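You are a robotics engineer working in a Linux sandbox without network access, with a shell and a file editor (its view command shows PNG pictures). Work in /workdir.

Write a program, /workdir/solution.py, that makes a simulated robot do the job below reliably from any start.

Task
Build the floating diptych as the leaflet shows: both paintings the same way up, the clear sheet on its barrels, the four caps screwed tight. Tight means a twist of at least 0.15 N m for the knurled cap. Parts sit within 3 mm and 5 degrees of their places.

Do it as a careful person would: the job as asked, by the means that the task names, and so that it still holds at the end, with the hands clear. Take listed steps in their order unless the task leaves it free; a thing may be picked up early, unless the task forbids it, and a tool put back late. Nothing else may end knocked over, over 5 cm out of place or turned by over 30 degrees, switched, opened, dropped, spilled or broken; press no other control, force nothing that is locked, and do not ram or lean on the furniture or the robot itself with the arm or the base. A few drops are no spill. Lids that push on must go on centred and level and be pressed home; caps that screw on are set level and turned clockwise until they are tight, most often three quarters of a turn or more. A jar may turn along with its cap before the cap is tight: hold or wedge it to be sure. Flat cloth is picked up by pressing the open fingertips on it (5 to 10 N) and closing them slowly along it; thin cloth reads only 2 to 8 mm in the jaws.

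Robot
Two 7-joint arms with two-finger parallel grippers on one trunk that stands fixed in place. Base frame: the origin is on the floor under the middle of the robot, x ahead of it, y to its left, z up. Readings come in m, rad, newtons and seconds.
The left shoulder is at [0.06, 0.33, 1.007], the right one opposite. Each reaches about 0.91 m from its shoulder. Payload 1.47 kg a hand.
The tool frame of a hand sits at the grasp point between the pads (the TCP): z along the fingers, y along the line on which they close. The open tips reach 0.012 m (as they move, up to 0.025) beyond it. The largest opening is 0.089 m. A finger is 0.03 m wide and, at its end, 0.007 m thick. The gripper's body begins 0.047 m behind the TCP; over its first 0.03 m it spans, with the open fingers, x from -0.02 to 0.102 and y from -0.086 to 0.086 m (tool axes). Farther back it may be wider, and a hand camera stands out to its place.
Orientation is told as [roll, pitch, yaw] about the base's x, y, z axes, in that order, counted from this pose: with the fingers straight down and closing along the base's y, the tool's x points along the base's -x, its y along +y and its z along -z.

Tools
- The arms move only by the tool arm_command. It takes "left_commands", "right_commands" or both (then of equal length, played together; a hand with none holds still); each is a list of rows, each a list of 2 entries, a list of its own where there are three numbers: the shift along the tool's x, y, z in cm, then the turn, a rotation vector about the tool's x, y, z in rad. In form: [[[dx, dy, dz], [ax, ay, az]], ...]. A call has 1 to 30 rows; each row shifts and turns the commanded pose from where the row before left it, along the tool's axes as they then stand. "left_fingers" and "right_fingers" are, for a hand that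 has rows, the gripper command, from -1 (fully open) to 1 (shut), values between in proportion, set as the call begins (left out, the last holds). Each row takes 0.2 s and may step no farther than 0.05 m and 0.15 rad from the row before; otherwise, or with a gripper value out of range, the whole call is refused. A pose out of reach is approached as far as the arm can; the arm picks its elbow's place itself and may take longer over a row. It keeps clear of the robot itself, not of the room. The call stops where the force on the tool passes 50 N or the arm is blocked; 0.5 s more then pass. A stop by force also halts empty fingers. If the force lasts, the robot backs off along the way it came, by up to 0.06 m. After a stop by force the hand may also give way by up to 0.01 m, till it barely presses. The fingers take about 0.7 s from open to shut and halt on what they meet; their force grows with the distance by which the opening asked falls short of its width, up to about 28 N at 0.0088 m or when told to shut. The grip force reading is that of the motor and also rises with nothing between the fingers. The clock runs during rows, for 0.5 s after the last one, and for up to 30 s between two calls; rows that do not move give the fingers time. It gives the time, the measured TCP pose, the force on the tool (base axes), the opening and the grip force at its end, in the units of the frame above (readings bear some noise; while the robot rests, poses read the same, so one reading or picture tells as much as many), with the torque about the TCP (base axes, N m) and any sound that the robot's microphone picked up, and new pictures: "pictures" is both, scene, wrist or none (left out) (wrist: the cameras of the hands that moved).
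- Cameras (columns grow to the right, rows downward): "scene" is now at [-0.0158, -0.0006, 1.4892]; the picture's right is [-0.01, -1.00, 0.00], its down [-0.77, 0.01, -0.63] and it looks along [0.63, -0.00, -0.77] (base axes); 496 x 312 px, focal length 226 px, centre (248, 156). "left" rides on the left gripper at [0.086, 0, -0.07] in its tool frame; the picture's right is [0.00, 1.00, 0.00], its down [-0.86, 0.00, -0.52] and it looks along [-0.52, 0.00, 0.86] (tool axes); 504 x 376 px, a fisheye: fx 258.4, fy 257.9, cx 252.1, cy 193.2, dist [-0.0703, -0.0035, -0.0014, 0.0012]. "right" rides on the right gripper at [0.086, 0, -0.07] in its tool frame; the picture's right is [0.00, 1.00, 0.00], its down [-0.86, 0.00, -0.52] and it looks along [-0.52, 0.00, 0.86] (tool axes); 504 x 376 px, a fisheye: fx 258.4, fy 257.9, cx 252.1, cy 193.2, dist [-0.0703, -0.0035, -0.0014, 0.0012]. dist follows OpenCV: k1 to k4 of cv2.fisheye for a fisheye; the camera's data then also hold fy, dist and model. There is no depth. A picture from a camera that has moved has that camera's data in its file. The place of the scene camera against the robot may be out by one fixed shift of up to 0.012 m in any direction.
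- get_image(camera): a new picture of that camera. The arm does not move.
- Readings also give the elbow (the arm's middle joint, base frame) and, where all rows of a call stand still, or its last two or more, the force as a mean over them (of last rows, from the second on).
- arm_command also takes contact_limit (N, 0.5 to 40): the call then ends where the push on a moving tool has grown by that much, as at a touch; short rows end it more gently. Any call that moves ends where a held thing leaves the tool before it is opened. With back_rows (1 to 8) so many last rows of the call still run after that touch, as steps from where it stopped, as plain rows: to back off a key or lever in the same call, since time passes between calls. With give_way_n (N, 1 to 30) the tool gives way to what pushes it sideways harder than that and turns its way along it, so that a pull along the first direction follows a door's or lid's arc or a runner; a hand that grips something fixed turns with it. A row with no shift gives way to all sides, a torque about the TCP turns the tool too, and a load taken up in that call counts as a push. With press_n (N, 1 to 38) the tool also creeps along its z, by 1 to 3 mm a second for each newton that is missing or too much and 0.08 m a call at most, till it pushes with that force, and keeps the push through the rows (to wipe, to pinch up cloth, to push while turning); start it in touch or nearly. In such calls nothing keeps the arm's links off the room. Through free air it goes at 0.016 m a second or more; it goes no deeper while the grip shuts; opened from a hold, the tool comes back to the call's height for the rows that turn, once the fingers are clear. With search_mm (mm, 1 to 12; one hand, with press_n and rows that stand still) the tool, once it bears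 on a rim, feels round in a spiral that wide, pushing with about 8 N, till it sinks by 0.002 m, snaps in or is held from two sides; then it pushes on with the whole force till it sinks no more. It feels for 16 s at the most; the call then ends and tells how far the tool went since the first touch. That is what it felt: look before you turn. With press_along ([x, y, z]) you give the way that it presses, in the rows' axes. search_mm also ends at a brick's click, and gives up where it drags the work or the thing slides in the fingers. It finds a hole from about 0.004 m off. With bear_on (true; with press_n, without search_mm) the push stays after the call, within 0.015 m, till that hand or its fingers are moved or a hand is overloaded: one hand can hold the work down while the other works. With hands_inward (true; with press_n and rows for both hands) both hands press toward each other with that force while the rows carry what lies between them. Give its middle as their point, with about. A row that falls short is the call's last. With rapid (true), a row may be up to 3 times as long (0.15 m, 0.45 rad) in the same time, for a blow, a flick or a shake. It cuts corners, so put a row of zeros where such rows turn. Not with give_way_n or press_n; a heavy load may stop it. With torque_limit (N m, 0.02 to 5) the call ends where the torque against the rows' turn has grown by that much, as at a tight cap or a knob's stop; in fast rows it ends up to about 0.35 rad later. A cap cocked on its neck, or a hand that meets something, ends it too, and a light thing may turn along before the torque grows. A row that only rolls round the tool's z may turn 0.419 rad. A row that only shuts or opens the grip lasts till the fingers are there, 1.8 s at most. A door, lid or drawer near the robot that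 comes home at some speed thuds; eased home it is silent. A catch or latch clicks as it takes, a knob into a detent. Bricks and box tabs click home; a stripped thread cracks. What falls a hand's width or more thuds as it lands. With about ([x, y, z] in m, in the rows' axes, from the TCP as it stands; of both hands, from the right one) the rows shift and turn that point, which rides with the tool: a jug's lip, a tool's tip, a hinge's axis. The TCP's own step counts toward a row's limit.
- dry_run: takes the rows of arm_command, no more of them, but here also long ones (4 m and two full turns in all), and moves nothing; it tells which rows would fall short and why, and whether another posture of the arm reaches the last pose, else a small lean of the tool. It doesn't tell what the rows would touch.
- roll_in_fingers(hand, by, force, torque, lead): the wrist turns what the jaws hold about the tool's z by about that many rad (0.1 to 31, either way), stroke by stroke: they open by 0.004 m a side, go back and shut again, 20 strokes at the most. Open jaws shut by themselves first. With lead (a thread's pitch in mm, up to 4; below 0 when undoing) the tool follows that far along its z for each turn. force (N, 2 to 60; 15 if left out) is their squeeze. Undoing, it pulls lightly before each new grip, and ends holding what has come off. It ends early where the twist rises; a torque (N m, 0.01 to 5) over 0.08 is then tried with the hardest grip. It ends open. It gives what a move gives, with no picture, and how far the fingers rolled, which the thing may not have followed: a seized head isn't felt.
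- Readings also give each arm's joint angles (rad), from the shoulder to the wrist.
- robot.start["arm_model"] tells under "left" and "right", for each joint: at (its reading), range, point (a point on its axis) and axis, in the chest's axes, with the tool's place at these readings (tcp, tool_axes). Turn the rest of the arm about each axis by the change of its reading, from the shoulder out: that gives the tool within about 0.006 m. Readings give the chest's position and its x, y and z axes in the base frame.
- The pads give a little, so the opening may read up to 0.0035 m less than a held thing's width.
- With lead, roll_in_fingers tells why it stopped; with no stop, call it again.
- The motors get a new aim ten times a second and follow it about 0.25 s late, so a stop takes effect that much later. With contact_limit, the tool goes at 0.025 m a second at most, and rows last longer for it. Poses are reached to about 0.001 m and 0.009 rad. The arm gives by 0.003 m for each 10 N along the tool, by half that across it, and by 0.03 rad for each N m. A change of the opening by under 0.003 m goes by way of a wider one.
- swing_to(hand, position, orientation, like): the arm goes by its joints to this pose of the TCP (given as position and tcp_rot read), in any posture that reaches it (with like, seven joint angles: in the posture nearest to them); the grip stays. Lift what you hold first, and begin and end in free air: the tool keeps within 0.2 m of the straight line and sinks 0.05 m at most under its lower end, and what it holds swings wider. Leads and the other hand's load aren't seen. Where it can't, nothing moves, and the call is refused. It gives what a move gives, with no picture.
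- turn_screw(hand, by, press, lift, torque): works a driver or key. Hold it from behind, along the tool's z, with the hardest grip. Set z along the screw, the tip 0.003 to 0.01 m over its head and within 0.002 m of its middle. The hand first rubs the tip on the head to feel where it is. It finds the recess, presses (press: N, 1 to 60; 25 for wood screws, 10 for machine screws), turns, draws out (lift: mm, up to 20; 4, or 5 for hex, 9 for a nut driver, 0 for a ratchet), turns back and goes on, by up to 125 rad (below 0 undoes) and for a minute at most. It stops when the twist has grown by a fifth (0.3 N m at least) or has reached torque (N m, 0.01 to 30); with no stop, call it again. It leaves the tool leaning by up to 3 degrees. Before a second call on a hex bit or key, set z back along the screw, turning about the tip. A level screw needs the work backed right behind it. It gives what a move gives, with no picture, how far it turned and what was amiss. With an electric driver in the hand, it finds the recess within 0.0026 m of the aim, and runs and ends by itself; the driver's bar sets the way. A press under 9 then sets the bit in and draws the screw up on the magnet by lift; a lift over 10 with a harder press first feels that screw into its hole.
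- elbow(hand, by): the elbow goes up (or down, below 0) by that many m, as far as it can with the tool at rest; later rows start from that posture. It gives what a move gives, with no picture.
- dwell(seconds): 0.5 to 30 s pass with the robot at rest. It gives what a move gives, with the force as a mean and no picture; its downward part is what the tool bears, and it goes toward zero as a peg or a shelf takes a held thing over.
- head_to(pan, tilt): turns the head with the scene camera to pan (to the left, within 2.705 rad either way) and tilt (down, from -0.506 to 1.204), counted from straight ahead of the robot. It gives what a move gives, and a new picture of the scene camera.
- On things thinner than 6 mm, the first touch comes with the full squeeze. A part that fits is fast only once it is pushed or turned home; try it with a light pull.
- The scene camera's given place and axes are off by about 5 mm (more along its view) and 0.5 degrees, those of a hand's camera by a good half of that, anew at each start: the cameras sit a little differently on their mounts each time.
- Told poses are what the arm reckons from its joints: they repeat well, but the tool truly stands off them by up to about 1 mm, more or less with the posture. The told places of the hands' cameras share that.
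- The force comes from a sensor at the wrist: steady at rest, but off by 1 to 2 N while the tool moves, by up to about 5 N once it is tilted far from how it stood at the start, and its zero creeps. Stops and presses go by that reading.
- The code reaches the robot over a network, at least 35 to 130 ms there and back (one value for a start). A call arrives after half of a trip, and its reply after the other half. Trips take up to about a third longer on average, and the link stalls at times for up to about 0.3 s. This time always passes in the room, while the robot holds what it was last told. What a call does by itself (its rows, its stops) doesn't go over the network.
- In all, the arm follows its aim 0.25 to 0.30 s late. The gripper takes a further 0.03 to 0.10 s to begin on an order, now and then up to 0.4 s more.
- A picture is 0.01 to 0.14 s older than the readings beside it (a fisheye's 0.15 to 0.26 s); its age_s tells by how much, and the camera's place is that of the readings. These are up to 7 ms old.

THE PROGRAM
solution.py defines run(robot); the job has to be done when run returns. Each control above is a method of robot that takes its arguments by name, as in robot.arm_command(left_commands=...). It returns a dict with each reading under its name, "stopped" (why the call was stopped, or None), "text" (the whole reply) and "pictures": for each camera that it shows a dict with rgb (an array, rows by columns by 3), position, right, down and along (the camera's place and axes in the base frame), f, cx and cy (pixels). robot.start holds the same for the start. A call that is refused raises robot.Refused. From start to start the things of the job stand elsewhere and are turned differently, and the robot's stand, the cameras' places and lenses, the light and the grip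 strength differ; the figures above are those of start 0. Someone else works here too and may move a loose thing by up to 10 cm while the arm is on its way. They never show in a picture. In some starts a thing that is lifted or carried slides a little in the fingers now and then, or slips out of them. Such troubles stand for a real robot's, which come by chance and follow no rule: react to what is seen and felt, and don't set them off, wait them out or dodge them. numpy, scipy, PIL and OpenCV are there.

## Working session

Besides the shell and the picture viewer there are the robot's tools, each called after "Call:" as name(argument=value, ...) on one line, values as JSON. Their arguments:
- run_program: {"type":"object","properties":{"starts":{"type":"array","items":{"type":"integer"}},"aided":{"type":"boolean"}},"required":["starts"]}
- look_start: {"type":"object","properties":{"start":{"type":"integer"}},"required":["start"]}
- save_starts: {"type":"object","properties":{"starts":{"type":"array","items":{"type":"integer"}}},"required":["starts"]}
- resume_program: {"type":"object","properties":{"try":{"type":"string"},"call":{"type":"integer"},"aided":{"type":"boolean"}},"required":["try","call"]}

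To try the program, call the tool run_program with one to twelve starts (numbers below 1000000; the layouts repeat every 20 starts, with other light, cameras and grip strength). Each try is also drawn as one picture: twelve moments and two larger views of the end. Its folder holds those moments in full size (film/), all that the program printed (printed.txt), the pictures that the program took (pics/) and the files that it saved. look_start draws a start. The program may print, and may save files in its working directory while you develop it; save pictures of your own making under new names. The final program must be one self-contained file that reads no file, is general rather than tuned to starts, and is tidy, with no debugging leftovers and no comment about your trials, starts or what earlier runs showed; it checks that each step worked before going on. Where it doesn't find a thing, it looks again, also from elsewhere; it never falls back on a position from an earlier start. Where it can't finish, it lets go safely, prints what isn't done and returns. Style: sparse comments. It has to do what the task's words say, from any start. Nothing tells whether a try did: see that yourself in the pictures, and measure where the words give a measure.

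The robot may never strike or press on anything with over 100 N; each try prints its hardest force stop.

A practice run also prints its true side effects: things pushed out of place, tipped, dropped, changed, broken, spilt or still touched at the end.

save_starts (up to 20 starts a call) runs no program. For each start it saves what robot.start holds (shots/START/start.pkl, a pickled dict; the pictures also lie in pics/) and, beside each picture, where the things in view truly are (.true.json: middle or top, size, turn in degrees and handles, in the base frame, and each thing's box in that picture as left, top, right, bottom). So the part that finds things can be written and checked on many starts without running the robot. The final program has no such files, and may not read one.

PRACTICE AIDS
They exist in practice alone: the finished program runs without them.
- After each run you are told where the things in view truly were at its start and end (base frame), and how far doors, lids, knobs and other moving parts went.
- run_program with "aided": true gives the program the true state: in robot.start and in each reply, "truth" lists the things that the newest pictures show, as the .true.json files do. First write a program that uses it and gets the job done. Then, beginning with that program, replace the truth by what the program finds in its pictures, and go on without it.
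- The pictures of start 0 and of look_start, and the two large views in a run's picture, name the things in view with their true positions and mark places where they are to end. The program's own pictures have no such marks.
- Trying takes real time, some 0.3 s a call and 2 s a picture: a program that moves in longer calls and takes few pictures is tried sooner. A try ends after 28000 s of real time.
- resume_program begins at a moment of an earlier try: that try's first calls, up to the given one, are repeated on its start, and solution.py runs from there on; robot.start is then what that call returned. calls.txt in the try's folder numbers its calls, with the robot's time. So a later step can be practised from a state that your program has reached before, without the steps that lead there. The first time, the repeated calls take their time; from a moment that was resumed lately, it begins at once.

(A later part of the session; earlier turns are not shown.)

Call:
run_program(starts=[7], aided=true)

```text
start 7: the program ran to its end; ended at 15 s after 17 calls; force stops 0; side effects: none; picture: runs/003_start7/film.png
truly, at the start (base frame, m): summer painting middle [0.402, -0.081, 0.756], turned 12.0 degrees; evening painting middle [0.61, -0.127, 0.753], turned 109.0 degrees; clear cover sheet middle [0.425, 0.42, 0.796], turned -90.0 degrees; spacer barrel middle [0.52, -0.288, 0.76], turned 152.0 degrees; spacer barrel middle [0.244, -0.135, 0.76], turned -147.0 degrees; spacer barrel middle [0.303, 0.104, 0.76], turned -130.0 degrees; spacer barrel middle [0.448, -0.279, 0.76], turned -84.0 degrees; knurled cap middle [0.407, -0.211, 0.756], turned -79.0 degrees; knurled cap middle [0.226, -0.058, 0.747], turned -50.0 degrees; knurled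 cap middle [0.317, -0.24, 0.756], turned 124.0 degrees; knurled cap middle [0.568, -0.278, 0.756], turned -29.0 degrees; walnut plaque middle [0.435, 0.12, 0.774], turned -90.0 degrees; blue work board middle [0.405, 0.12, 0.767], turned -90.0 degrees; diptych leaflet middle [0.713, 0.193, 0.873], turned -86.0 degrees
truly, at the end (base frame, m): summer painting middle [0.402, -0.081, 0.756], turned 12.0 degrees; evening painting middle [0.61, -0.127, 0.753], turned 109.0 degrees; clear cover sheet middle [0.425, 0.42, 0.796], turned -90.0 degrees; spacer barrel middle [0.52, -0.288, 0.76], turned 152.0 degrees; spacer barrel middle [0.244, -0.135, 0.76], turned -147.0 degrees; spacer barrel middle [0.303, 0.104, 0.76], turned -130.0 degrees; spacer barrel middle [0.448, -0.279, 0.76], turned -84.0 degrees; knurled cap middle [0.407, -0.211, 0.756], turned -79.0 degrees; knurled cap middle [0.226, -0.058, 0.747], turned -50.0 degrees; knurled cap middle [0.317, -0.24, 0.756], turned 124.0 degrees; knurled cap middle [0.568, -0.278, 0.756], turned -29.0 degrees; blue work board middle [0.405, 0.12, 0.767], turned -90.0 degrees; walnut plaque middle [0.435, 0.12, 0.774], turned -90.0 degrees; diptych leaflet middle [0.713, 0.193, 0.873], turned -86.0 degrees
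 'right_position': [0.4156, -0.2602, 1.0934], 'right_tcp_rot': [0.0, 0.0, -0.002], 'right_force': [-0.5, -0.1, 0.2], 'right_ft_torque': [0.01, -0.08, 0.0], 'right_width': 0.0888, 'right_grasp_force': 0.0, 'right_joint angles': [1.571, -0.82, -0.871, 2.014, -0.6, 1.703, -2.34], 'right_elbow': [0.1, -0.521, 1.2309], "left joints allow a turn about the tool's z of": [1.222, -6.283], 'chest position': [-0.0002, 0.0001, 1.007], 'chest axes': [[1.0, 0.0, 0.0001], [0.0, 1.0, -0.0001], [-0.0001, 0.0001, 1.0]], 'head pan, tilt': [0.26, 1.063], 'pictures': {}}
 t 3.4 p [0.53, 0.1877, 0.9292] r [0.0, -0.892, -0.004] F [0.2, -0.8, -0.4] T [0.04, -0.02, 0.06] w 0.0888 0.0 q [-1.194, -0.667, 1.314, 2.637, -0.934, -0.442, -1.707] None
 t 4.6 p [0.5803, 0.2625, 0.9207] r [-0.004, -0.906, 0.005] F [-0.2, 0.1, -0.2] T [-0.01, -0.05, 0.0] w 0.0888 0.2 q [-1.676, -0.668, 1.546, 2.539, -0.871, -0.654, -1.885] None
 t 6.3 p [0.5798, 0.1188, 0.9204] r [0.002, -0.897, -0.001] F [-0.1, 0.1, -0.4] T [-0.01, -0.05, -0.01] w 0.0888 0.0 q [-1.391, -0.627, 1.646, 2.396, -0.826, -0.269, -1.686] None
 t 8.3 p [0.4491, 0.1203, 0.9494] r [0.005, -0.007, -0.005] F [0.0, 0.1, -0.2] T [-0.02, 0.02, 0.0] w 0.0888 0.1 q [-1.122, 0.51, 1.784, 2.147, -0.553, 1.171, -2.22] None
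 t 9.4 p [0.4349, 0.1203, 0.8698] r [-0.002, 0.007, 0.006] F [0.4, 0.3, 0.1] T [-0.03, 0.06, 0.0] w 0.0888 0.1 q [-1.002, 0.489, 1.576, 2.297, -0.607, 0.949, -2.173] None
 t 10.2 p [0.3998, 0.1204, 0.8498] r [0.0, -0.004, -0.004] F [0.1, 0.3, -0.1] T [-0.04, 0.02, 0.0] w 0.0888 0.0 q [-1.096, 0.476, 1.669, 2.431, -0.644, 0.867, -2.108] None
 t 13.1 p [0.4253, 0.419, 0.9007] r [-0.002, -0.002, -0.004] F [0.2, 0.4, -0.3] T [-0.06, 0.02, 0.0] w 0.0888 0.1 q [-1.962, 0.88, 1.895, 2.412, -0.876, 1.253, -2.691] None
clock: 14.4
left_position: [0.4253, 0.419, 0.9007]
left_tcp_rot: [-0.002, -0.002, -0.004]
left_force: [0.2, 0.5, -0.5]
left_ft_torque: [-0.06, 0.02, 0.0]
left_width: 0.0888
left_grasp_force: 0.1
left_joint angles: [-1.962, 0.881, 1.895, 2.412, -0.876, 1.253, -2.691]
left_elbow: [0.0241, 0.5478, 1.2061]
right_position: [0.4156, -0.2603, 1.0934]
right_tcp_rot: [0.0, 0.0, -0.002]
right_force: [-0.2, 0.3, 0.1]
right_ft_torque: [-0.04, -0.03, 0.01]
right_width: 0.0888
right_grasp_force: 0.0
right_joint angles: [1.569, -0.82, -0.871, 2.016, -0.6, 1.703, -2.34]
right_elbow: [0.1, -0.521, 1.2318]
chest position: [-0.0001, 0.0, 1.007]
chest axes: [[1.0, 0.0, 0.0], [0.0, 1.0, 0.0], [0.0, 0.0, 1.0]]
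head pan, tilt: [0.0, 0.902]
```

```bash
cd /workdir; ls runs/003_start7 runs/003_start7/pics; cat runs/003_start7/printed.txt | head -c 6000; cat runs/003_start7/calls.txt | cut -c1-200
```

```text
runs/003_start7:
calls.txt
film
film.png
p_l0.pkl
p_l1.pkl
p_l2.pkl
p_l3.pkl
p_l4.pkl
p_l5.pkl
p_l6.pkl
p_s0.pkl
pics
printed.txt
solution.py

runs/003_start7/pics:
000_left.json
000_left.png
000_right.json
000_right.png
000_scene.json
000_scene.png
002_left.json
002_left.png
004_left.json
004_left.png
006_left.json
006_left.png
009_left.json
009_left.png
012_left.json
012_left.png
014_left.json
014_left.png
017_left.json
017_left.png
018_scene.json
018_scene.png
019_scene.json
019_scene.png
[{'name': 'summer painting', 'centre': [0.402, -0.081, 0.756], 'size': [0.056, 0.09, 0.015], 'yaw': 12.0, 'tilt': 0, 'foot_top_z': [0.749, 0.764]}, {'name': 'evening painting', 'centre': [0.61, -0.127, 0.753], 'size': [0.056, 0.09, 0.015], 'yaw': 109.0, 'tilt': 6, 'foot_top_z': [0.74, 0.765]}, {'name': 'clear cover sheet', 'centre': [0.425, 0.42, 0.796], 'size': [0.22, 0.16, 0.004], 'yaw': -90.0, 'tilt': 0, 'foot_top_z': [0.794, 0.798]}, {'name': 'spacer barrel', 'centre': [0.52, -0.288, 0.76], 'size': [0.019, 0.018, 0.022], 'yaw': 152.0, 'tilt': 0, 'foot_top_z': [0.749, 0.771]}, {'name': 'spacer barrel', 'centre': [0.244, -0.135, 0.76], 'size': [0.019, 0.018, 0.022], 'yaw': -147.0, 'tilt': 0, 'foot_top_z': [0.749, 0.771]}, {'name': 'spacer barrel', 'centre': [0.303, 0.104, 0.76], 'size': [0.019, 0.018, 0.022], 'yaw': -130.0, 'tilt': 0, 'foot_top_z': [0.749, 0.771]}, {'name': 'spacer barrel', 'centre': [0.448, -0.279, 0.76], 'size': [0.019, 0.018, 0.022], 'yaw': -84.0, 'tilt': 0, 'foot_top_z': [0.749, 0.771]}, {'name': 'knurled cap', 'centre': [0.407, -0.211, 0.756], 'size': [0.025, 0.025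, 0.014], 'yaw': -79.0, 'tilt': 0, 'foot_top_z': [0.749, 0.763]}, {'name': 'knurled cap', 'centre': [0.226, -0.058, 0.747], 'size': [0.025, 0.025, 0.014], 'yaw': -50.0, 'tilt': 0, 'foot_top_z': [0.74, 0.754]}, {'name': 'knurled cap', 'centre': [0.317, -0.24, 0.756], 'size': [0.025, 0.025, 0.014], 'yaw': 124.0, 'tilt': 0, 'foot_top_z': [0.749, 0.763]}, {'name': 'knurled cap', 'centre': [0.568, -0.278, 0.756], 'size': [0.025, 0.025, 0.014], 'yaw': -29.0, 'tilt': 0, 'foot_top_z': [0.749, 0.763]}, {'name': 'walnut plaque', 'centre': [0.435, 0.12, 0.774], 'size': [0.22, 0.16, 0.051], 'yaw': -90.0, 'tilt': 0, 'foot_top_z': [0.749, 0.8]}, {'name': 'blue work board', 'centre': [0.405, 0.12, 0.767], 'size': [0.88, 0.33, 0.054], 'yaw': -90.0, 'tilt': 0, 'foot_top_z': [0.74, 0.794]}, {'name': 'diptych leaflet', 'centre': [0.713, 0.193, 0.873], 'size': [0.42, 0.193, 0.265], 'yaw': -86.0, 'tilt': 0, 'foot_top_z': [0.74, 1.005]}]
['Refused', 'start']
clock: 1.8
left_position: [0.3999, 0.1903, 0.9994]
left_tcp_rot: [0.0, -0.804, 0.005]
left_force: [0.3, 0.2, -0.3]
left_ft_torque: [0.0, 0.01, -0.01]
left_width: 0.0888
left_grasp_force: 0.1
left_joint angles: [0.374, -0.841, 0.105, 2.918, -0.695, 0.412, -2.114]
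left_elbow: [-0.113, 0.3919, 1.2411]
right_position: [0.4156, -0.2602, 1.0934]
right_tcp_rot: [0.0, 0.0, -0.002]
right_force: [-0.5, -0.1, 0.2]
right_ft_torque: [0.01, -0.08, 0.0]
right_width: 0.0888
right_grasp_force: 0.0
right_joint angles: [1.571, -0.82, -0.871, 2.014, -0.6, 1.703, -2.34]
right_elbow: [0.1, -0.521, 1.2309]
left joints allow a turn about the tool's z of: [1.222, -6.283]
chest position: [-0.0002, 0.0001, 1.007]
chest axes: [[1.0, 0.0, 0.0001], [0.0, 1.0, -0.0001], [-0.0001, 0.0001, 1.0]]
head pan, tilt: [0.26, 1.063]
{'stopped': None, 'clock': 1.8, 'left_position': [0.3999, 0.1903, 0.9994], 'left_tcp_rot': [0.0, -0.804, 0.005], 'left_force': [0.3, 0.2, -0.3], 'left_ft_torque': [0.0, 0.01, -0.01], 'left_width': 0.0888, 'left_grasp_force': 0.1, 'left_joint angles': [0.374, -0.841, 0.105, 2.918, -0.695, 0.412, -2.114], 'left_elbow': [-0.113, 0.3919, 1.2411], 'right_position': [0.4156, -0.2602, 1.0934], 'right_tcp_rot': [0.0, 0.0, -0.002], 'right_force': [-0.5, -0.1, 0.2], 'right_ft_torque': [0.01, -0.08, 0.0], 'right_width': 0.0888, 'right_grasp_force': 0.0, 'right_joint angles': [1.571, -0.82, -0.871, 2.014, -0.6, 1.703, -2.34], 'right_elbow': [0.1, -0.521, 1.2309], "left joints allow a turn about the tool's z of": [1.222, -6.283], 'chest position': [-0.0002, 0.0001, 1.007], 'chest axes': [[1.0, 0.0, 0.0001], [0.0, 1.0, -0.0001], [-0.0001, 0.0001, 1.0]], 'head pan, tilt': [0.26, 1.063], 'pictures': {}}
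 t 3.4 p [0.53, 0.1877, 0.9292] r [0.0, -0.892, -0.004] F [0.2, -0.8, -0.4] T [0.04, -0.02, 0.06] w 0.0888 0.0 q [-1.194, -0.667, 1.314, 2.637, -0.934, -0.442, -1.707] None
 t 4.6 p [0.5803, 0.2625, 0.9207] r [-0.004, -0.906, 0.005] F [-0.2, 0.1, -0.2] T [-0.01, -0.05, 0.0] w 0.0888 0.2 q [-1.676, -0.668, 1.546, 2.539, -0.871, -0.654, -1.885] None
 t 6.3 p [0.5798, 0.1188, 0.9204] r [0.002, -0.897, -0.001] F [-0.1, 0.1, -0.4] T [-0.01, -0.05, -0.01] w 0.0888 0.0 q [-1.391, -0.627, 1.646, 2.396, -0.826, -0.269, -1.686] None
 t 8.3 p [0.4491, 0.1203, 0.9494] r [0.005, -0.007, -0.005] F [0.0, 0.1, -0.2] T [-0.02, 0.02, 0.0] w 0.0888 0.1 q [-1.122, 0.51, 1.784, 2.147, -0.553, 1.171, -2.22] None
 t 9.4 p [0.4349, 0.1203, 0.8698] r [-0.002, 0.007, 0.006] F [0.4, 0.3, 0.1] T [-0.03, 0.06, 0.0] w 0.0888 0.1 q [-1.002, 0.489, 1.576, 2.297, -0.607, 0.949, -2.173] None
 t 10.2 p [0.3998, 0.1204, 0.8498] r [0.0, -0.004, -0.004] F [0.1, 0.3, -0.1] T [-0.04, 0.02, 0.0] w 0.0888 0.0 q [-1.096, 0.476, 1.669, 2.431, -0.644, 0.867, -2.108] None
 t 13.1 p [0.4253, 0.419, 0.9007] r [-0.002, -0.002, -0.004] F [0.2, 0.4, -0.3] T [-0.06, 0.02, 0.0] w 0.0888 0.1 q [-1.962, 0.88, 1.895, 2.412, -0.876, 1.253, -2.691] None
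clock: 14.4
left_position: [0.4253, 0.419, 0.9007]
left_tcp_rot: [-0.002, -0.002, -0.004]
left_force: [0.2, 0.5, -0.5]
left_ft_torque: [-0.06, 0.02, 0.0]
left_width: 0.0888
left_grasp_force: 0.1
left_joint angles: [-1.962, 0.881, 1.895, 2.412, -0.876, 1.253, -2.691]
left_elbow: [0.0241, 0.5478, 1.2061]
right_position: [0.4156, -0.2603, 1.0934]
right_tcp_rot: [0.0, 0.0, -0.002]
right_force: [-0.2, 0.3, 0.1]
right_ft_torque: [-0.04, -0.03, 0.01]
right_width: 0.0888
right_grasp_force: 0.0
right_joint angles: [1.569, -0.82, -0.871, 2.016, -0.6, 1.703, -2.34]
right_elbow: [0.1, -0.521, 1.2318]
chest position: [-0.0001, 0.0, 1.007]
chest axes: [[1.0, 0.0, 0.0], [0.0, 1.0, 0.0], [0.0, 0.0, 1.0]]
head pan, tilt: [0.0, 0.902]
1 1.8 s arm_command
2 1.9 s get_image
3 3.4 s arm_command
4 3.5 s get_image
5 4.6 s arm_command
6 4.7 s get_image
7 6.3 s arm_command
8 6.3 s get_image
9 8.3 s arm_command
10 9.4 s arm_command
11 9.4 s get_image
12 10.2 s arm_command
13 10.3 s get_image
14 13.1 s arm_command
15 13.2 s get_image
16 14.4 s head_to
17 14.5 s get_image
```

```bash
cd /workdir; cat > mont.py <<'E'
import sys,pickle,numpy as np,cv2
from PIL import Image
# usage: mont.py out scale cols rot files...
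out,sc,cols,rot=sys.argv[1],float(sys.argv[2]),int(sys.argv[3]),int(sys.argv[4])
ims=[]
for f in sys.argv[5:]:
    if f.endswith('.pkl'):
        p=pickle.load(open(f,'rb')); im=Image.fromarray(p[0]['rgb'])
    else: im=Image.open(f).convert('RGB')
    if rot: im=im.rotate(180)
    im=im.resize((int(im.width*sc),int(im.height*sc)),Image.LANCZOS)
    a=np.array(im); cv2.putText(a,f.split('/')[-1],(4,14),0,0.5,(255,255,0),1); ims.append(Image.fromarray(a))
w=max(i.width for i in ims);h=max(i.height for i in ims)
W=Image.new('RGB',(w*cols,h*((len(ims)+cols-1)//cols)))
for k,i in enumerate(ims): W.paste(i,(w*(k%cols),h*(k//cols)))
W.save(out)
E
R=runs/003_start7; python3 mont.py v/a.png 1.8 2 1 $R/p_l0.pkl $R/p_l1.pkl $R/p_l2.pkl $R/p_l3.pkl; python3 mont.py v/b.png 1.8 2 1 $R/p_l4.pkl $R/p_l5.pkl $R/p_l6.pkl $R/p_s0.pkl
```

```text
(no output)
```

View /workdir/v/a.png

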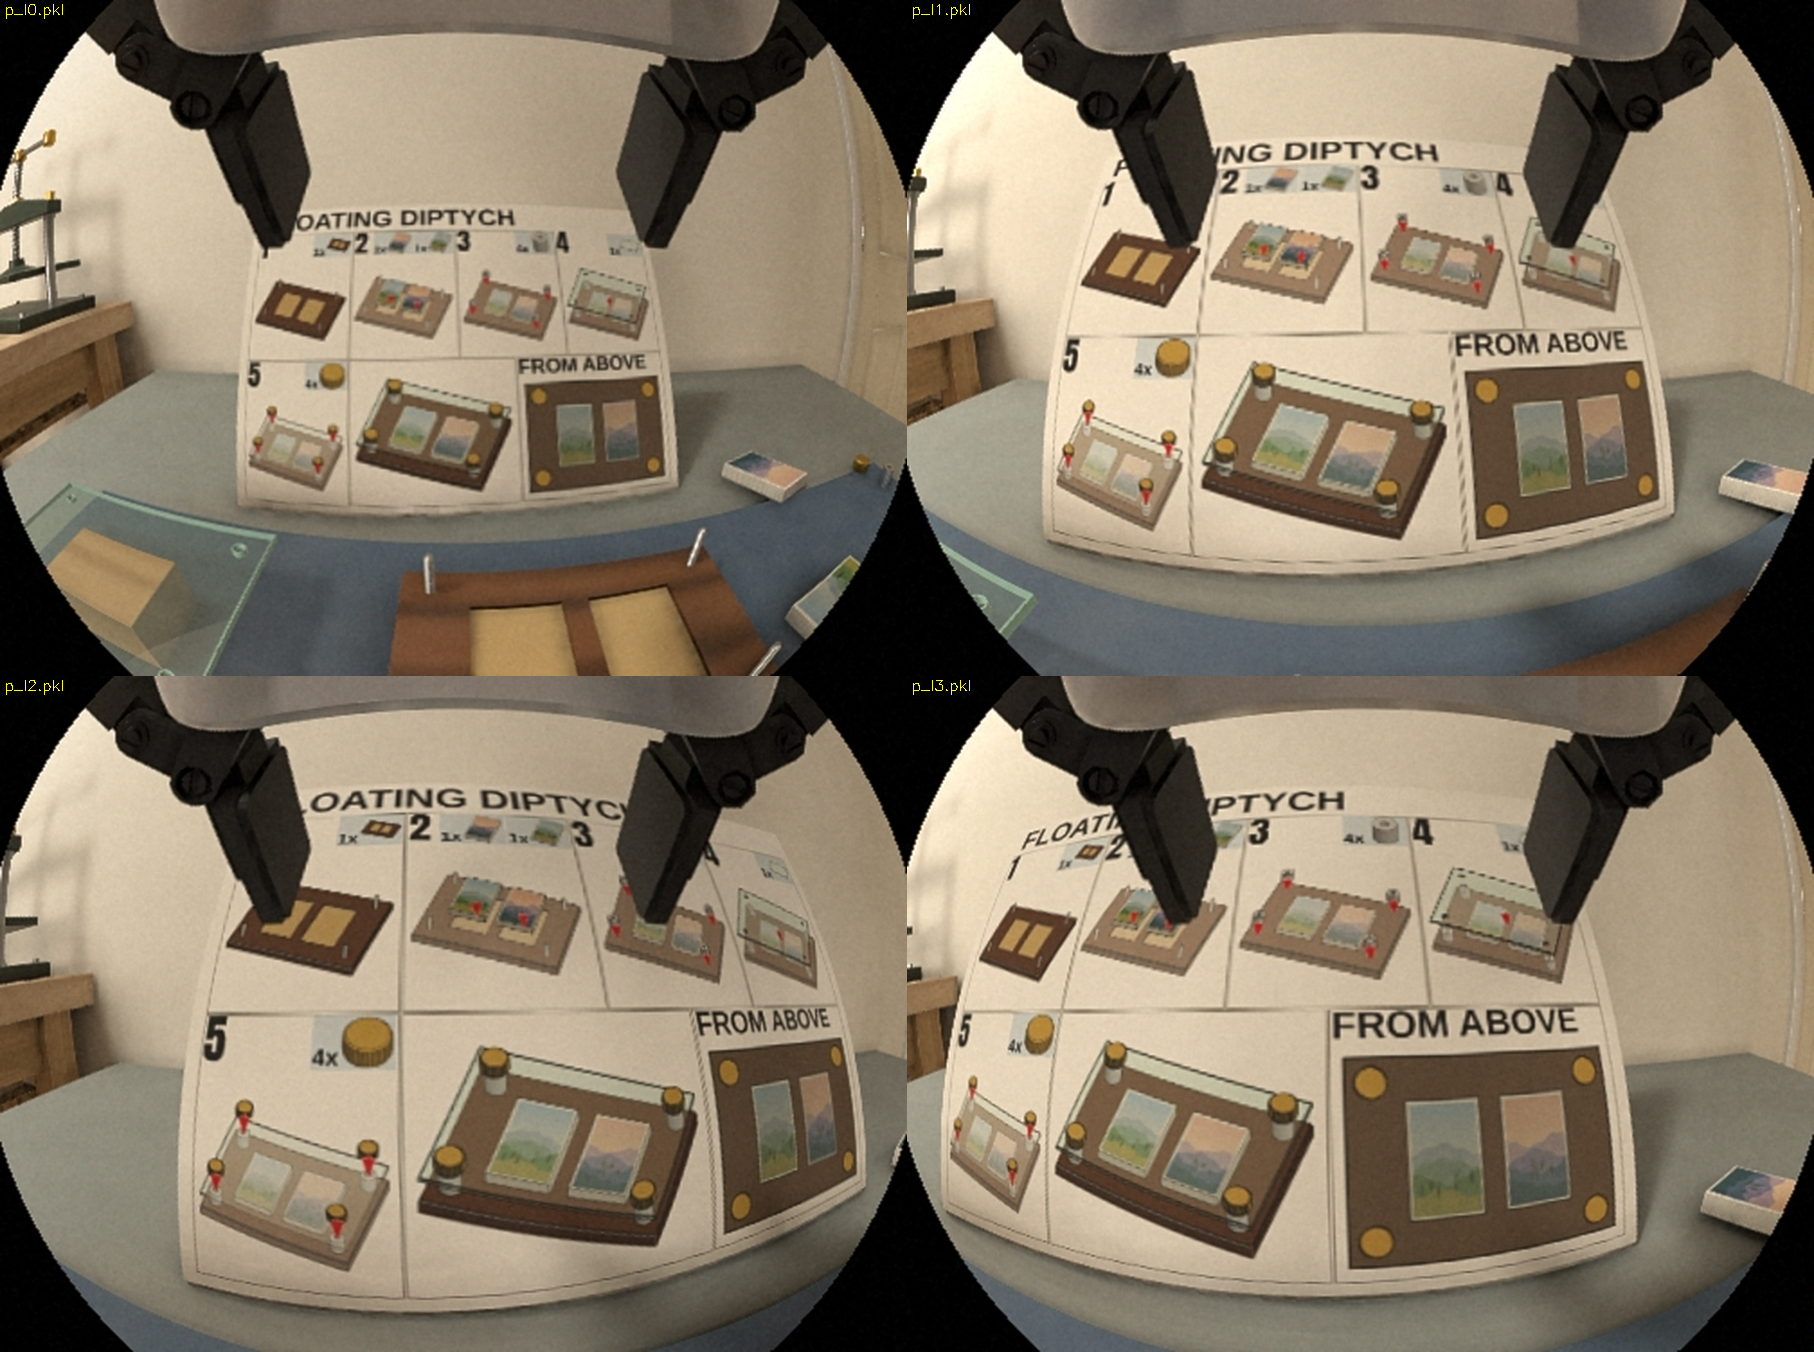

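View /workdir/v/b.png

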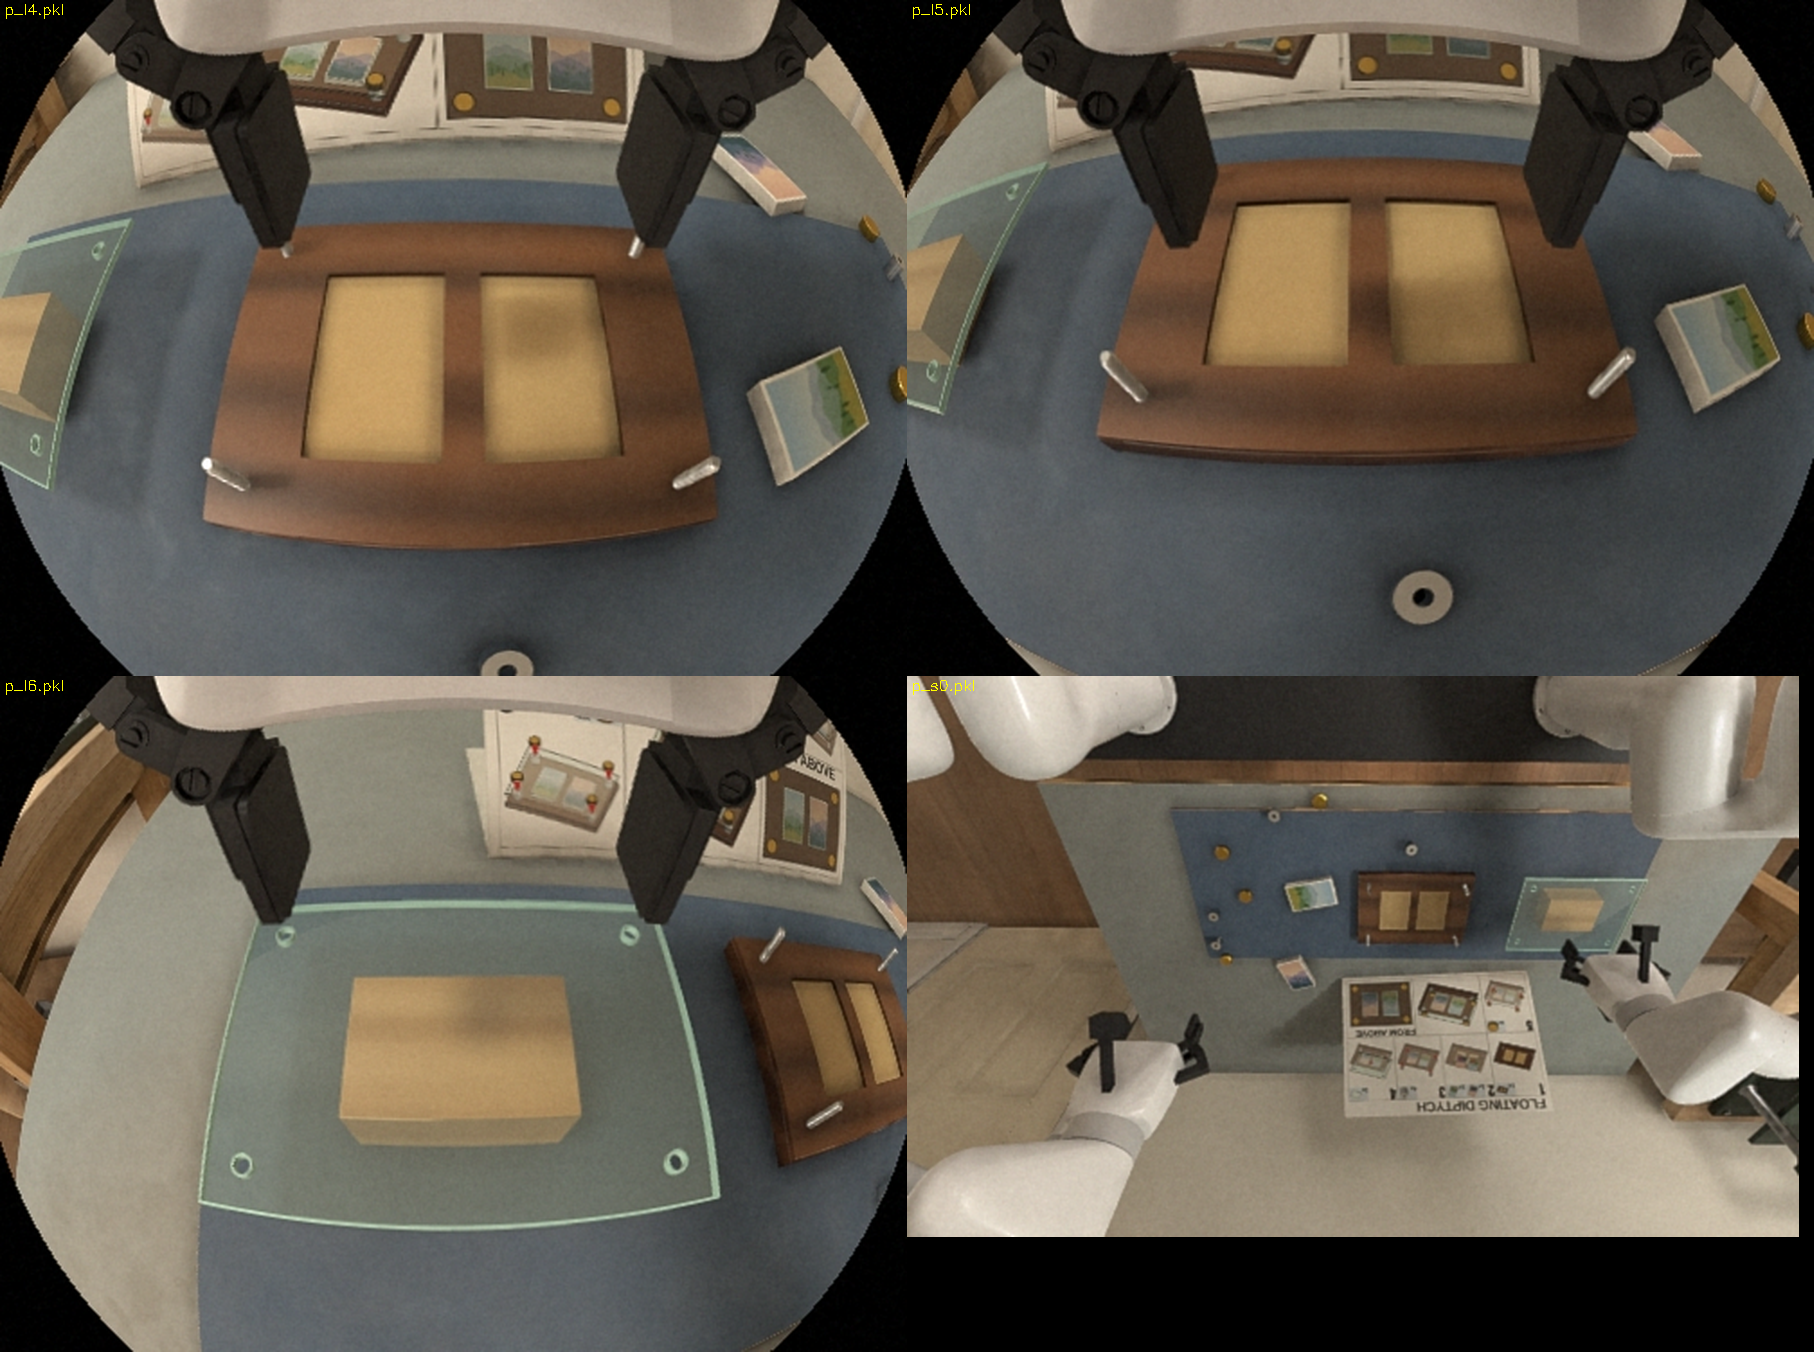

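View /workdir/runs/003_start7/film.png

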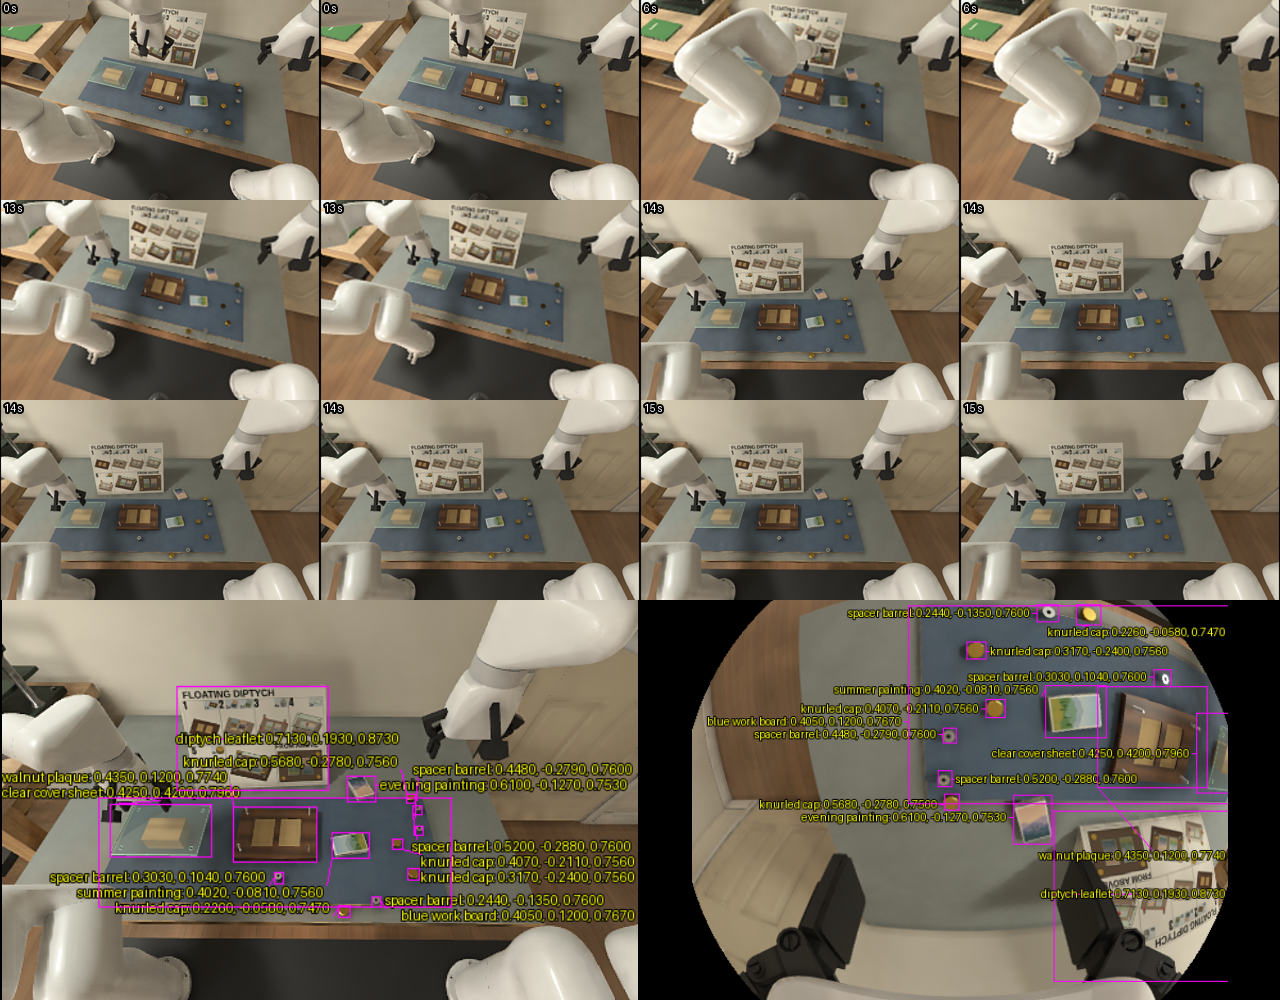

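```bash
cd /workdir; cat > src/base1.py <<'E'
import math, pickle
import numpy as np, cv2
from scipy.spatial.transform import Rotation as Rot
DOWN = np.diag([-1.0, 1.0, -1.0])
def rpy(r,p,y): return Rot.from_euler('xyz',[r,p,y]).as_matrix()@DOWN
def torpy(R): return Rot.from_matrix(R@DOWN).as_euler('xyz').tolist()
def rv(v): return Rot.from_rotvec(v).as_matrix()
class Kin:
    def __init__(s,m,chest):
        s.q0=np.array(m['at']); s.P=np.array(m['point'])+chest; s.A=np.array(m['axis']); s.A/=np.linalg.norm(s.A,axis=1)[:,None]
        s.tcp=np.array(m['tcp'])+chest; s.R=Rot.from_matrix(np.array(m['tool_axes']).T).as_matrix(); s.lim=np.array(m['range'])
    def fk(s,q):
        R=np.eye(3); t=np.zeros(3); P=[];A=[]
        for i in range(7):
            P.append(R@s.P[i]+t); A.append(R@s.A[i])
            Q=cv2.Rodrigues(s.A[i]*(q[i]-s.q0[i]))[0]
            t=t+R@(s.P[i]-Q@s.P[i]); R=R@Q
        return R@s.tcp+t,R@s.R,np.array(P),np.array(A)
    def ik(s,p,R,q):
        q=np.array(q,float); free=[0,1,3,4,5,6]
        for _ in range(60):
            a,Ra,P,A=s.fk(q)
            e=np.r_[p-a,0.3*cv2.Rodrigues(R@Ra.T)[0].ravel()]
            if np.linalg.norm(e)<1e-4: break
            J=np.vstack([np.cross(A,a-P).T,0.3*A.T])[:,free]
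            d=J.T@np.linalg.solve(J@J.T+1e-4*np.eye(6),e)
            q[free]+=d/max(1,np.abs(d).max()/0.4)
        q[6]=(q[6]+math.pi)%(2*math.pi)-math.pi
        return q,np.linalg.norm(e)
class B:
    def __init__(s,robot):
        s.r=robot; s.last=dict(robot.start); s.n=0
        s.cmd={h:s.pose(h) for h in('left','right')}
        if 'arm_model' in robot.start:
            s.kin={h:Kin(robot.start['arm_model'][h],np.array(robot.start['chest position'])) for h in('left','right')}
    def upd(s,o):
        s.last.update(o); return o
    def pose(s,h):
        return np.array(s.last[h+'_position'],float), rpy(*s.last[h+'_tcp_rot'])
    def canon(s,h,p,R):
        sh=s.kin[h].P[0]; az=math.atan2(p[1]-sh[1],p[0]-sh[0])
        return s.kin[h].ik(np.array(p),R,[az*s.kin[h].A[0][2],0,0,2,0,1.2,0])
    def swing(s,h,p,R):
        q,e=s.canon(h,p,R); print('ik',q.round(2),e)
        o=s.upd(s.r.swing_to(hand=h,position=list(p),orientation=torpy(R),like=q.tolist()))
        s.cmd[h]=(np.array(p,float),R); return o
    def rows(s,h,p,R,step=0.045,ang=0.14,start=None,n=1):
        p0,R0=start or s.cmd[h]
        p=np.array(p,float)
        if R is None: R=R0
        v=Rot.from_matrix(R0.T@R).as_rotvec()
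        n=max(n,math.ceil(np.linalg.norm(p-p0)/step),math.ceil(np.linalg.norm(v)/ang))
        out=[]
        for i in range(n):
            Ri=R0@rv(v*i/n)
            out.append([(Ri.T@(p-p0)/n*100).tolist(),(v/n).tolist()])
        return out
    def go(s,h,p,R=None,grip=None,step=0.045,ang=0.14,still=0,**k):
        rows=s.rows(h,p,R,step,ang)+[[[0,0,0],[0,0,0]]]*still
        s.cmd[h]=(np.array(p,float),s.cmd[h][1] if R is None else R)
        while rows:
            a={h+'_commands':rows[:30]}; rows=rows[30:]
            if grip is not None: a[h+'_fingers']=grip
            o=s.upd(s.r.arm_command(**a,**k))
            if o['stopped']:
                print('STOP',o['stopped']); s.cmd[h]=s.pose(h); break
        return o
    def fing(s,h,g,n=3,**k):
        return s.upd(s.r.arm_command(**{h+'_commands':[[[0,0,0],[0,0,0]]]*n,h+'_fingers':g},**k))
    def pic(s,c,name=None):
        o=s.r.get_image(camera=c); p=o['pictures'][c]; s.upd(o)
        s.n+=1
        pickle.dump((p,{k:v for k,v in s.last.items() if k not in('pictures','arm_model')}),open(f'p_{name or s.n}.pkl','wb'))
        return p
    def show(s,h,tag=''):
        l=s.last; p,R=s.pose(h); cp,cR=s.cmd[h]
        print(tag,'t',l['clock'],'p',l[h+'_position'],'e',((p-cp)*1000).round(1),(Rot.from_matrix(R@cR.T).as_rotvec()*1000).round(0),'F',l[h+'_force'],'T',l[h+'_ft_torque'],'w',l[h+'_width'],l[h+'_grasp_force'],'q',np.round(l[h+'_joint angles'],2))
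    def extra(s,o):
        import re
        print('   EXTRA',[l for l in o['text'].split('\n') if not re.match(r'(left_|right_|chest|head|clock)',l)])
def G(w): return 1-2*w/0.0889
E
cat src/base1.py > solution.py; cat >> solution.py <<'E'
def run(robot):
    b=B(robot); PI=math.pi
    h='right'
    o=b.swing('left',[0.35,0.5,1.05],rpy(0,0,PI)); b.show('left'); b.extra(o)
    o=b.swing(h,[0.45,-0.3,1.05],rpy(0,0,PI)); b.show(h); b.extra(o)
    o=robot.dry_run(right_commands=b.rows(h,[0.85,-0.3,0.78],None,step=1)); print(o)
    o=robot.dry_run(right_commands=b.rows(h,[0.23,-0.31,0.78],None,step=1)); print(o['text'])
    o=robot.dry_run(right_commands=b.rows(h,[0.28,-0.31,0.78],None,step=1)); print(o['text'])
    for p,y in [([0.6,-0.3,0.9],PI),([0.4,0.0,0.9],PI),([0.4,0.0,0.9],PI/2+.1),([0.4,0.0,0.9],PI),([0.4,0.0,0.9],-PI/2),([0.4,0.0,0.9],0),([0.3,-0.3,0.9],-PI/2),([0.5,-0.25,0.9],PI)]:
        o=b.go(h,p,rpy(0,0,y)); b.show(h); b.extra(o)
        o=b.upd(robot.dwell(seconds=0.5)); b.show(h,'   dw')
    # fingertip heights
    for w in (0.0889,0.07,0.056,0.04,0.025,0.012,0.0):
        b.go(h,[0.5,-0.19,0.785],rpy(0,0,PI),grip=G(w),still=3); b.show(h,'above')
        o=b.go(h,[0.5,-0.19,0.75],step=0.002,contact_limit=3); b.show(h,'touch %g'%w); b.extra(o)
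        o=b.upd(robot.dwell(seconds=0.5)); b.show(h,'   dw')
E
```

```text
(no output)
```

Call:
run_program(starts=[0])

```text
start 0: the program ran to its end; ended at 73 s after 42 calls; force stops 0; side effects: fl board is still touched; picture: runs/004_start0/film.png
truly, at the start (base frame, m): summer painting middle [0.487, 0.153, 0.756], turned -51.0 degrees; evening painting middle [0.675, -0.17, 0.756], turned -90.0 degrees; clear cover sheet middle [0.625, 0.32, 0.796], turned -90.0 degrees; spacer barrel middle [0.713, -0.491, 0.751], turned 164.0 degrees; spacer barrel middle [0.463, -0.055, 0.76], turned 145.0 degrees; spacer barrel middle [0.794, -0.33, 0.749], turned 93.0 degrees; spacer barrel middle [0.696, -0.325, 0.76], turned -179.0 degrees; knurled cap middle [0.497, -0.113, 0.756], turned -62.0 degrees; knurled cap middle [0.433, -0.22, 0.753], turned -61.0 degrees; knurled cap middle [0.497, -0.464, 0.747], turned 152.0 degrees; knurled cap middle [0.777, -0.256, 0.753], turned -141.0 degrees; blue work board middle [0.605, 0.02, 0.767], turned -90.0 degrees; walnut plaque middle [0.635, 0.02, 0.774], turned -90.0 degrees
truly, at the end (base frame, m): summer painting middle [0.487, 0.153, 0.756], turned -51.0 degrees; evening painting middle [0.675, -0.17, 0.756], turned -90.0 degrees; clear cover sheet middle [0.625, 0.32, 0.796], turned -90.0 degrees; spacer barrel middle [0.713, -0.491, 0.751], turned 164.0 degrees; spacer barrel middle [0.463, -0.055, 0.76], turned 145.0 degrees; spacer barrel middle [0.794, -0.33, 0.749], turned 93.0 degrees; spacer barrel middle [0.696, -0.325, 0.76], turned -179.0 degrees; knurled cap middle [0.497, -0.113, 0.756], turned -62.0 degrees; knurled cap middle [0.433, -0.22, 0.753],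 turned -61.0 degrees; knurled cap middle [0.497, -0.464, 0.747], turned 152.0 degrees; knurled cap middle [0.777, -0.256, 0.753], turned -141.0 degrees; walnut plaque middle [0.635, 0.02, 0.774], turned -90.0 degrees; blue work board middle [0.605, 0.02, 0.767], turned -90.0 degrees
ch as was asked; the commanded pose now lies on the row's line, as far along as the tool got
touch 0.025 t 62.8 p [0.4996, -0.1904, 0.7744] e [0. 0. 0.] [0. 0. 0.] F [0.3, 0.0, 0.4] T [-0.03, 0.04, 0.01] w 0.0247 0.4 q [-0.23  0.35  0.52  2.28 -0.33  0.58  0.55]
   EXTRA ["right joints allow a turn about the tool's z of: [2.793, -4.014]", "stopped in row 8 (right hand): the force on the tool changed by as much as was asked; the commanded pose now lies on the row's line, as far along as the tool got"]
   dw t 63.9 p [0.4995, -0.1905, 0.7744] e [-0.1 -0.1  0. ] [0. 0. 0.] F [0.2, 0.0, 0.3] T [-0.02, 0.05, 0.01] w 0.0251 0.2 q [-0.23  0.35  0.52  2.28 -0.33  0.57  0.55]
above t 65.3 p [0.5004, -0.1894, 0.7847] e [ 0.4  0.6 -0.3] [ 0.  2. -2.] F [0.3, 0.2, -0.2] T [-0.04, 0.04, 0.0] w 0.0122 0.0 q [-0.24  0.33  0.54  2.26 -0.3   0.61  0.52]
STOP stopped in row 8 (right hand): the force on the tool changed by as much as was asked; the commanded pose now lies on the row's line, as far along as the tool got
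touch 0.012 t 67.5 p [0.5003, -0.1896, 0.7744] e [0. 0. 0.] [0. 0. 0.] F [0.4, 0.3, 0.3] T [-0.06, 0.06, 0.01] w 0.0122 0.1 q [-0.23  0.36  0.52  2.26 -0.32  0.59  0.54]
   EXTRA ["right joints allow a turn about the tool's z of: [2.793, -4.014]", "stopped in row 8 (right hand): the force on the tool changed by as much as was asked; the commanded pose now lies on the row's line, as far along as the tool got"]
   dw t 68.6 p [0.5004, -0.1895, 0.7744] e [0.1 0.1 0. ] [0. 0. 0.] F [0.2, 0.2, 0.3] T [-0.05, 0.05, 0.0] w 0.0122 0.1 q [-0.23  0.36  0.52  2.26 -0.32  0.59  0.54]
above t 70.0 p [0.4992, -0.1899, 0.7845] e [-0.8  0.1 -0.5] [ 0.  2. -2.] F [0.3, 0.2, 0.1] T [-0.03, 0.04, 0.01] w 0.0 23.4 q [-0.24  0.33  0.54  2.27 -0.29  0.61  0.52]
STOP stopped in row 8 (right hand): the force on the tool changed by as much as was asked; the commanded pose now lies on the row's line, as far along as the tool got
touch 0 t 72.2 p [0.4999, -0.1901, 0.7735] e [0. 0. 0.] [0. 0. 0.] F [0.2, 0.2, 0.3] T [-0.04, 0.05, 0.0] w 0.0 22.0 q [-0.22  0.36  0.52  2.26 -0.32  0.59  0.54]
   EXTRA ["right joints allow a turn about the tool's z of: [2.793, -4.014]", "stopped in row 8 (right hand): the force on the tool changed by as much as was asked; the commanded pose now lies on the row's line, as far along as the tool got"]
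   dw t 73.3 p [0.5, -0.19, 0.7735] e [0.1 0.1 0. ] [0. 0. 0.] F [0.1, 0.1, 0.2] T [-0.02, 0.01, -0.01] w 0.0 22.2 q [-0.22  0.36  0.52  2.26 -0.32  0.59  0.54]
```

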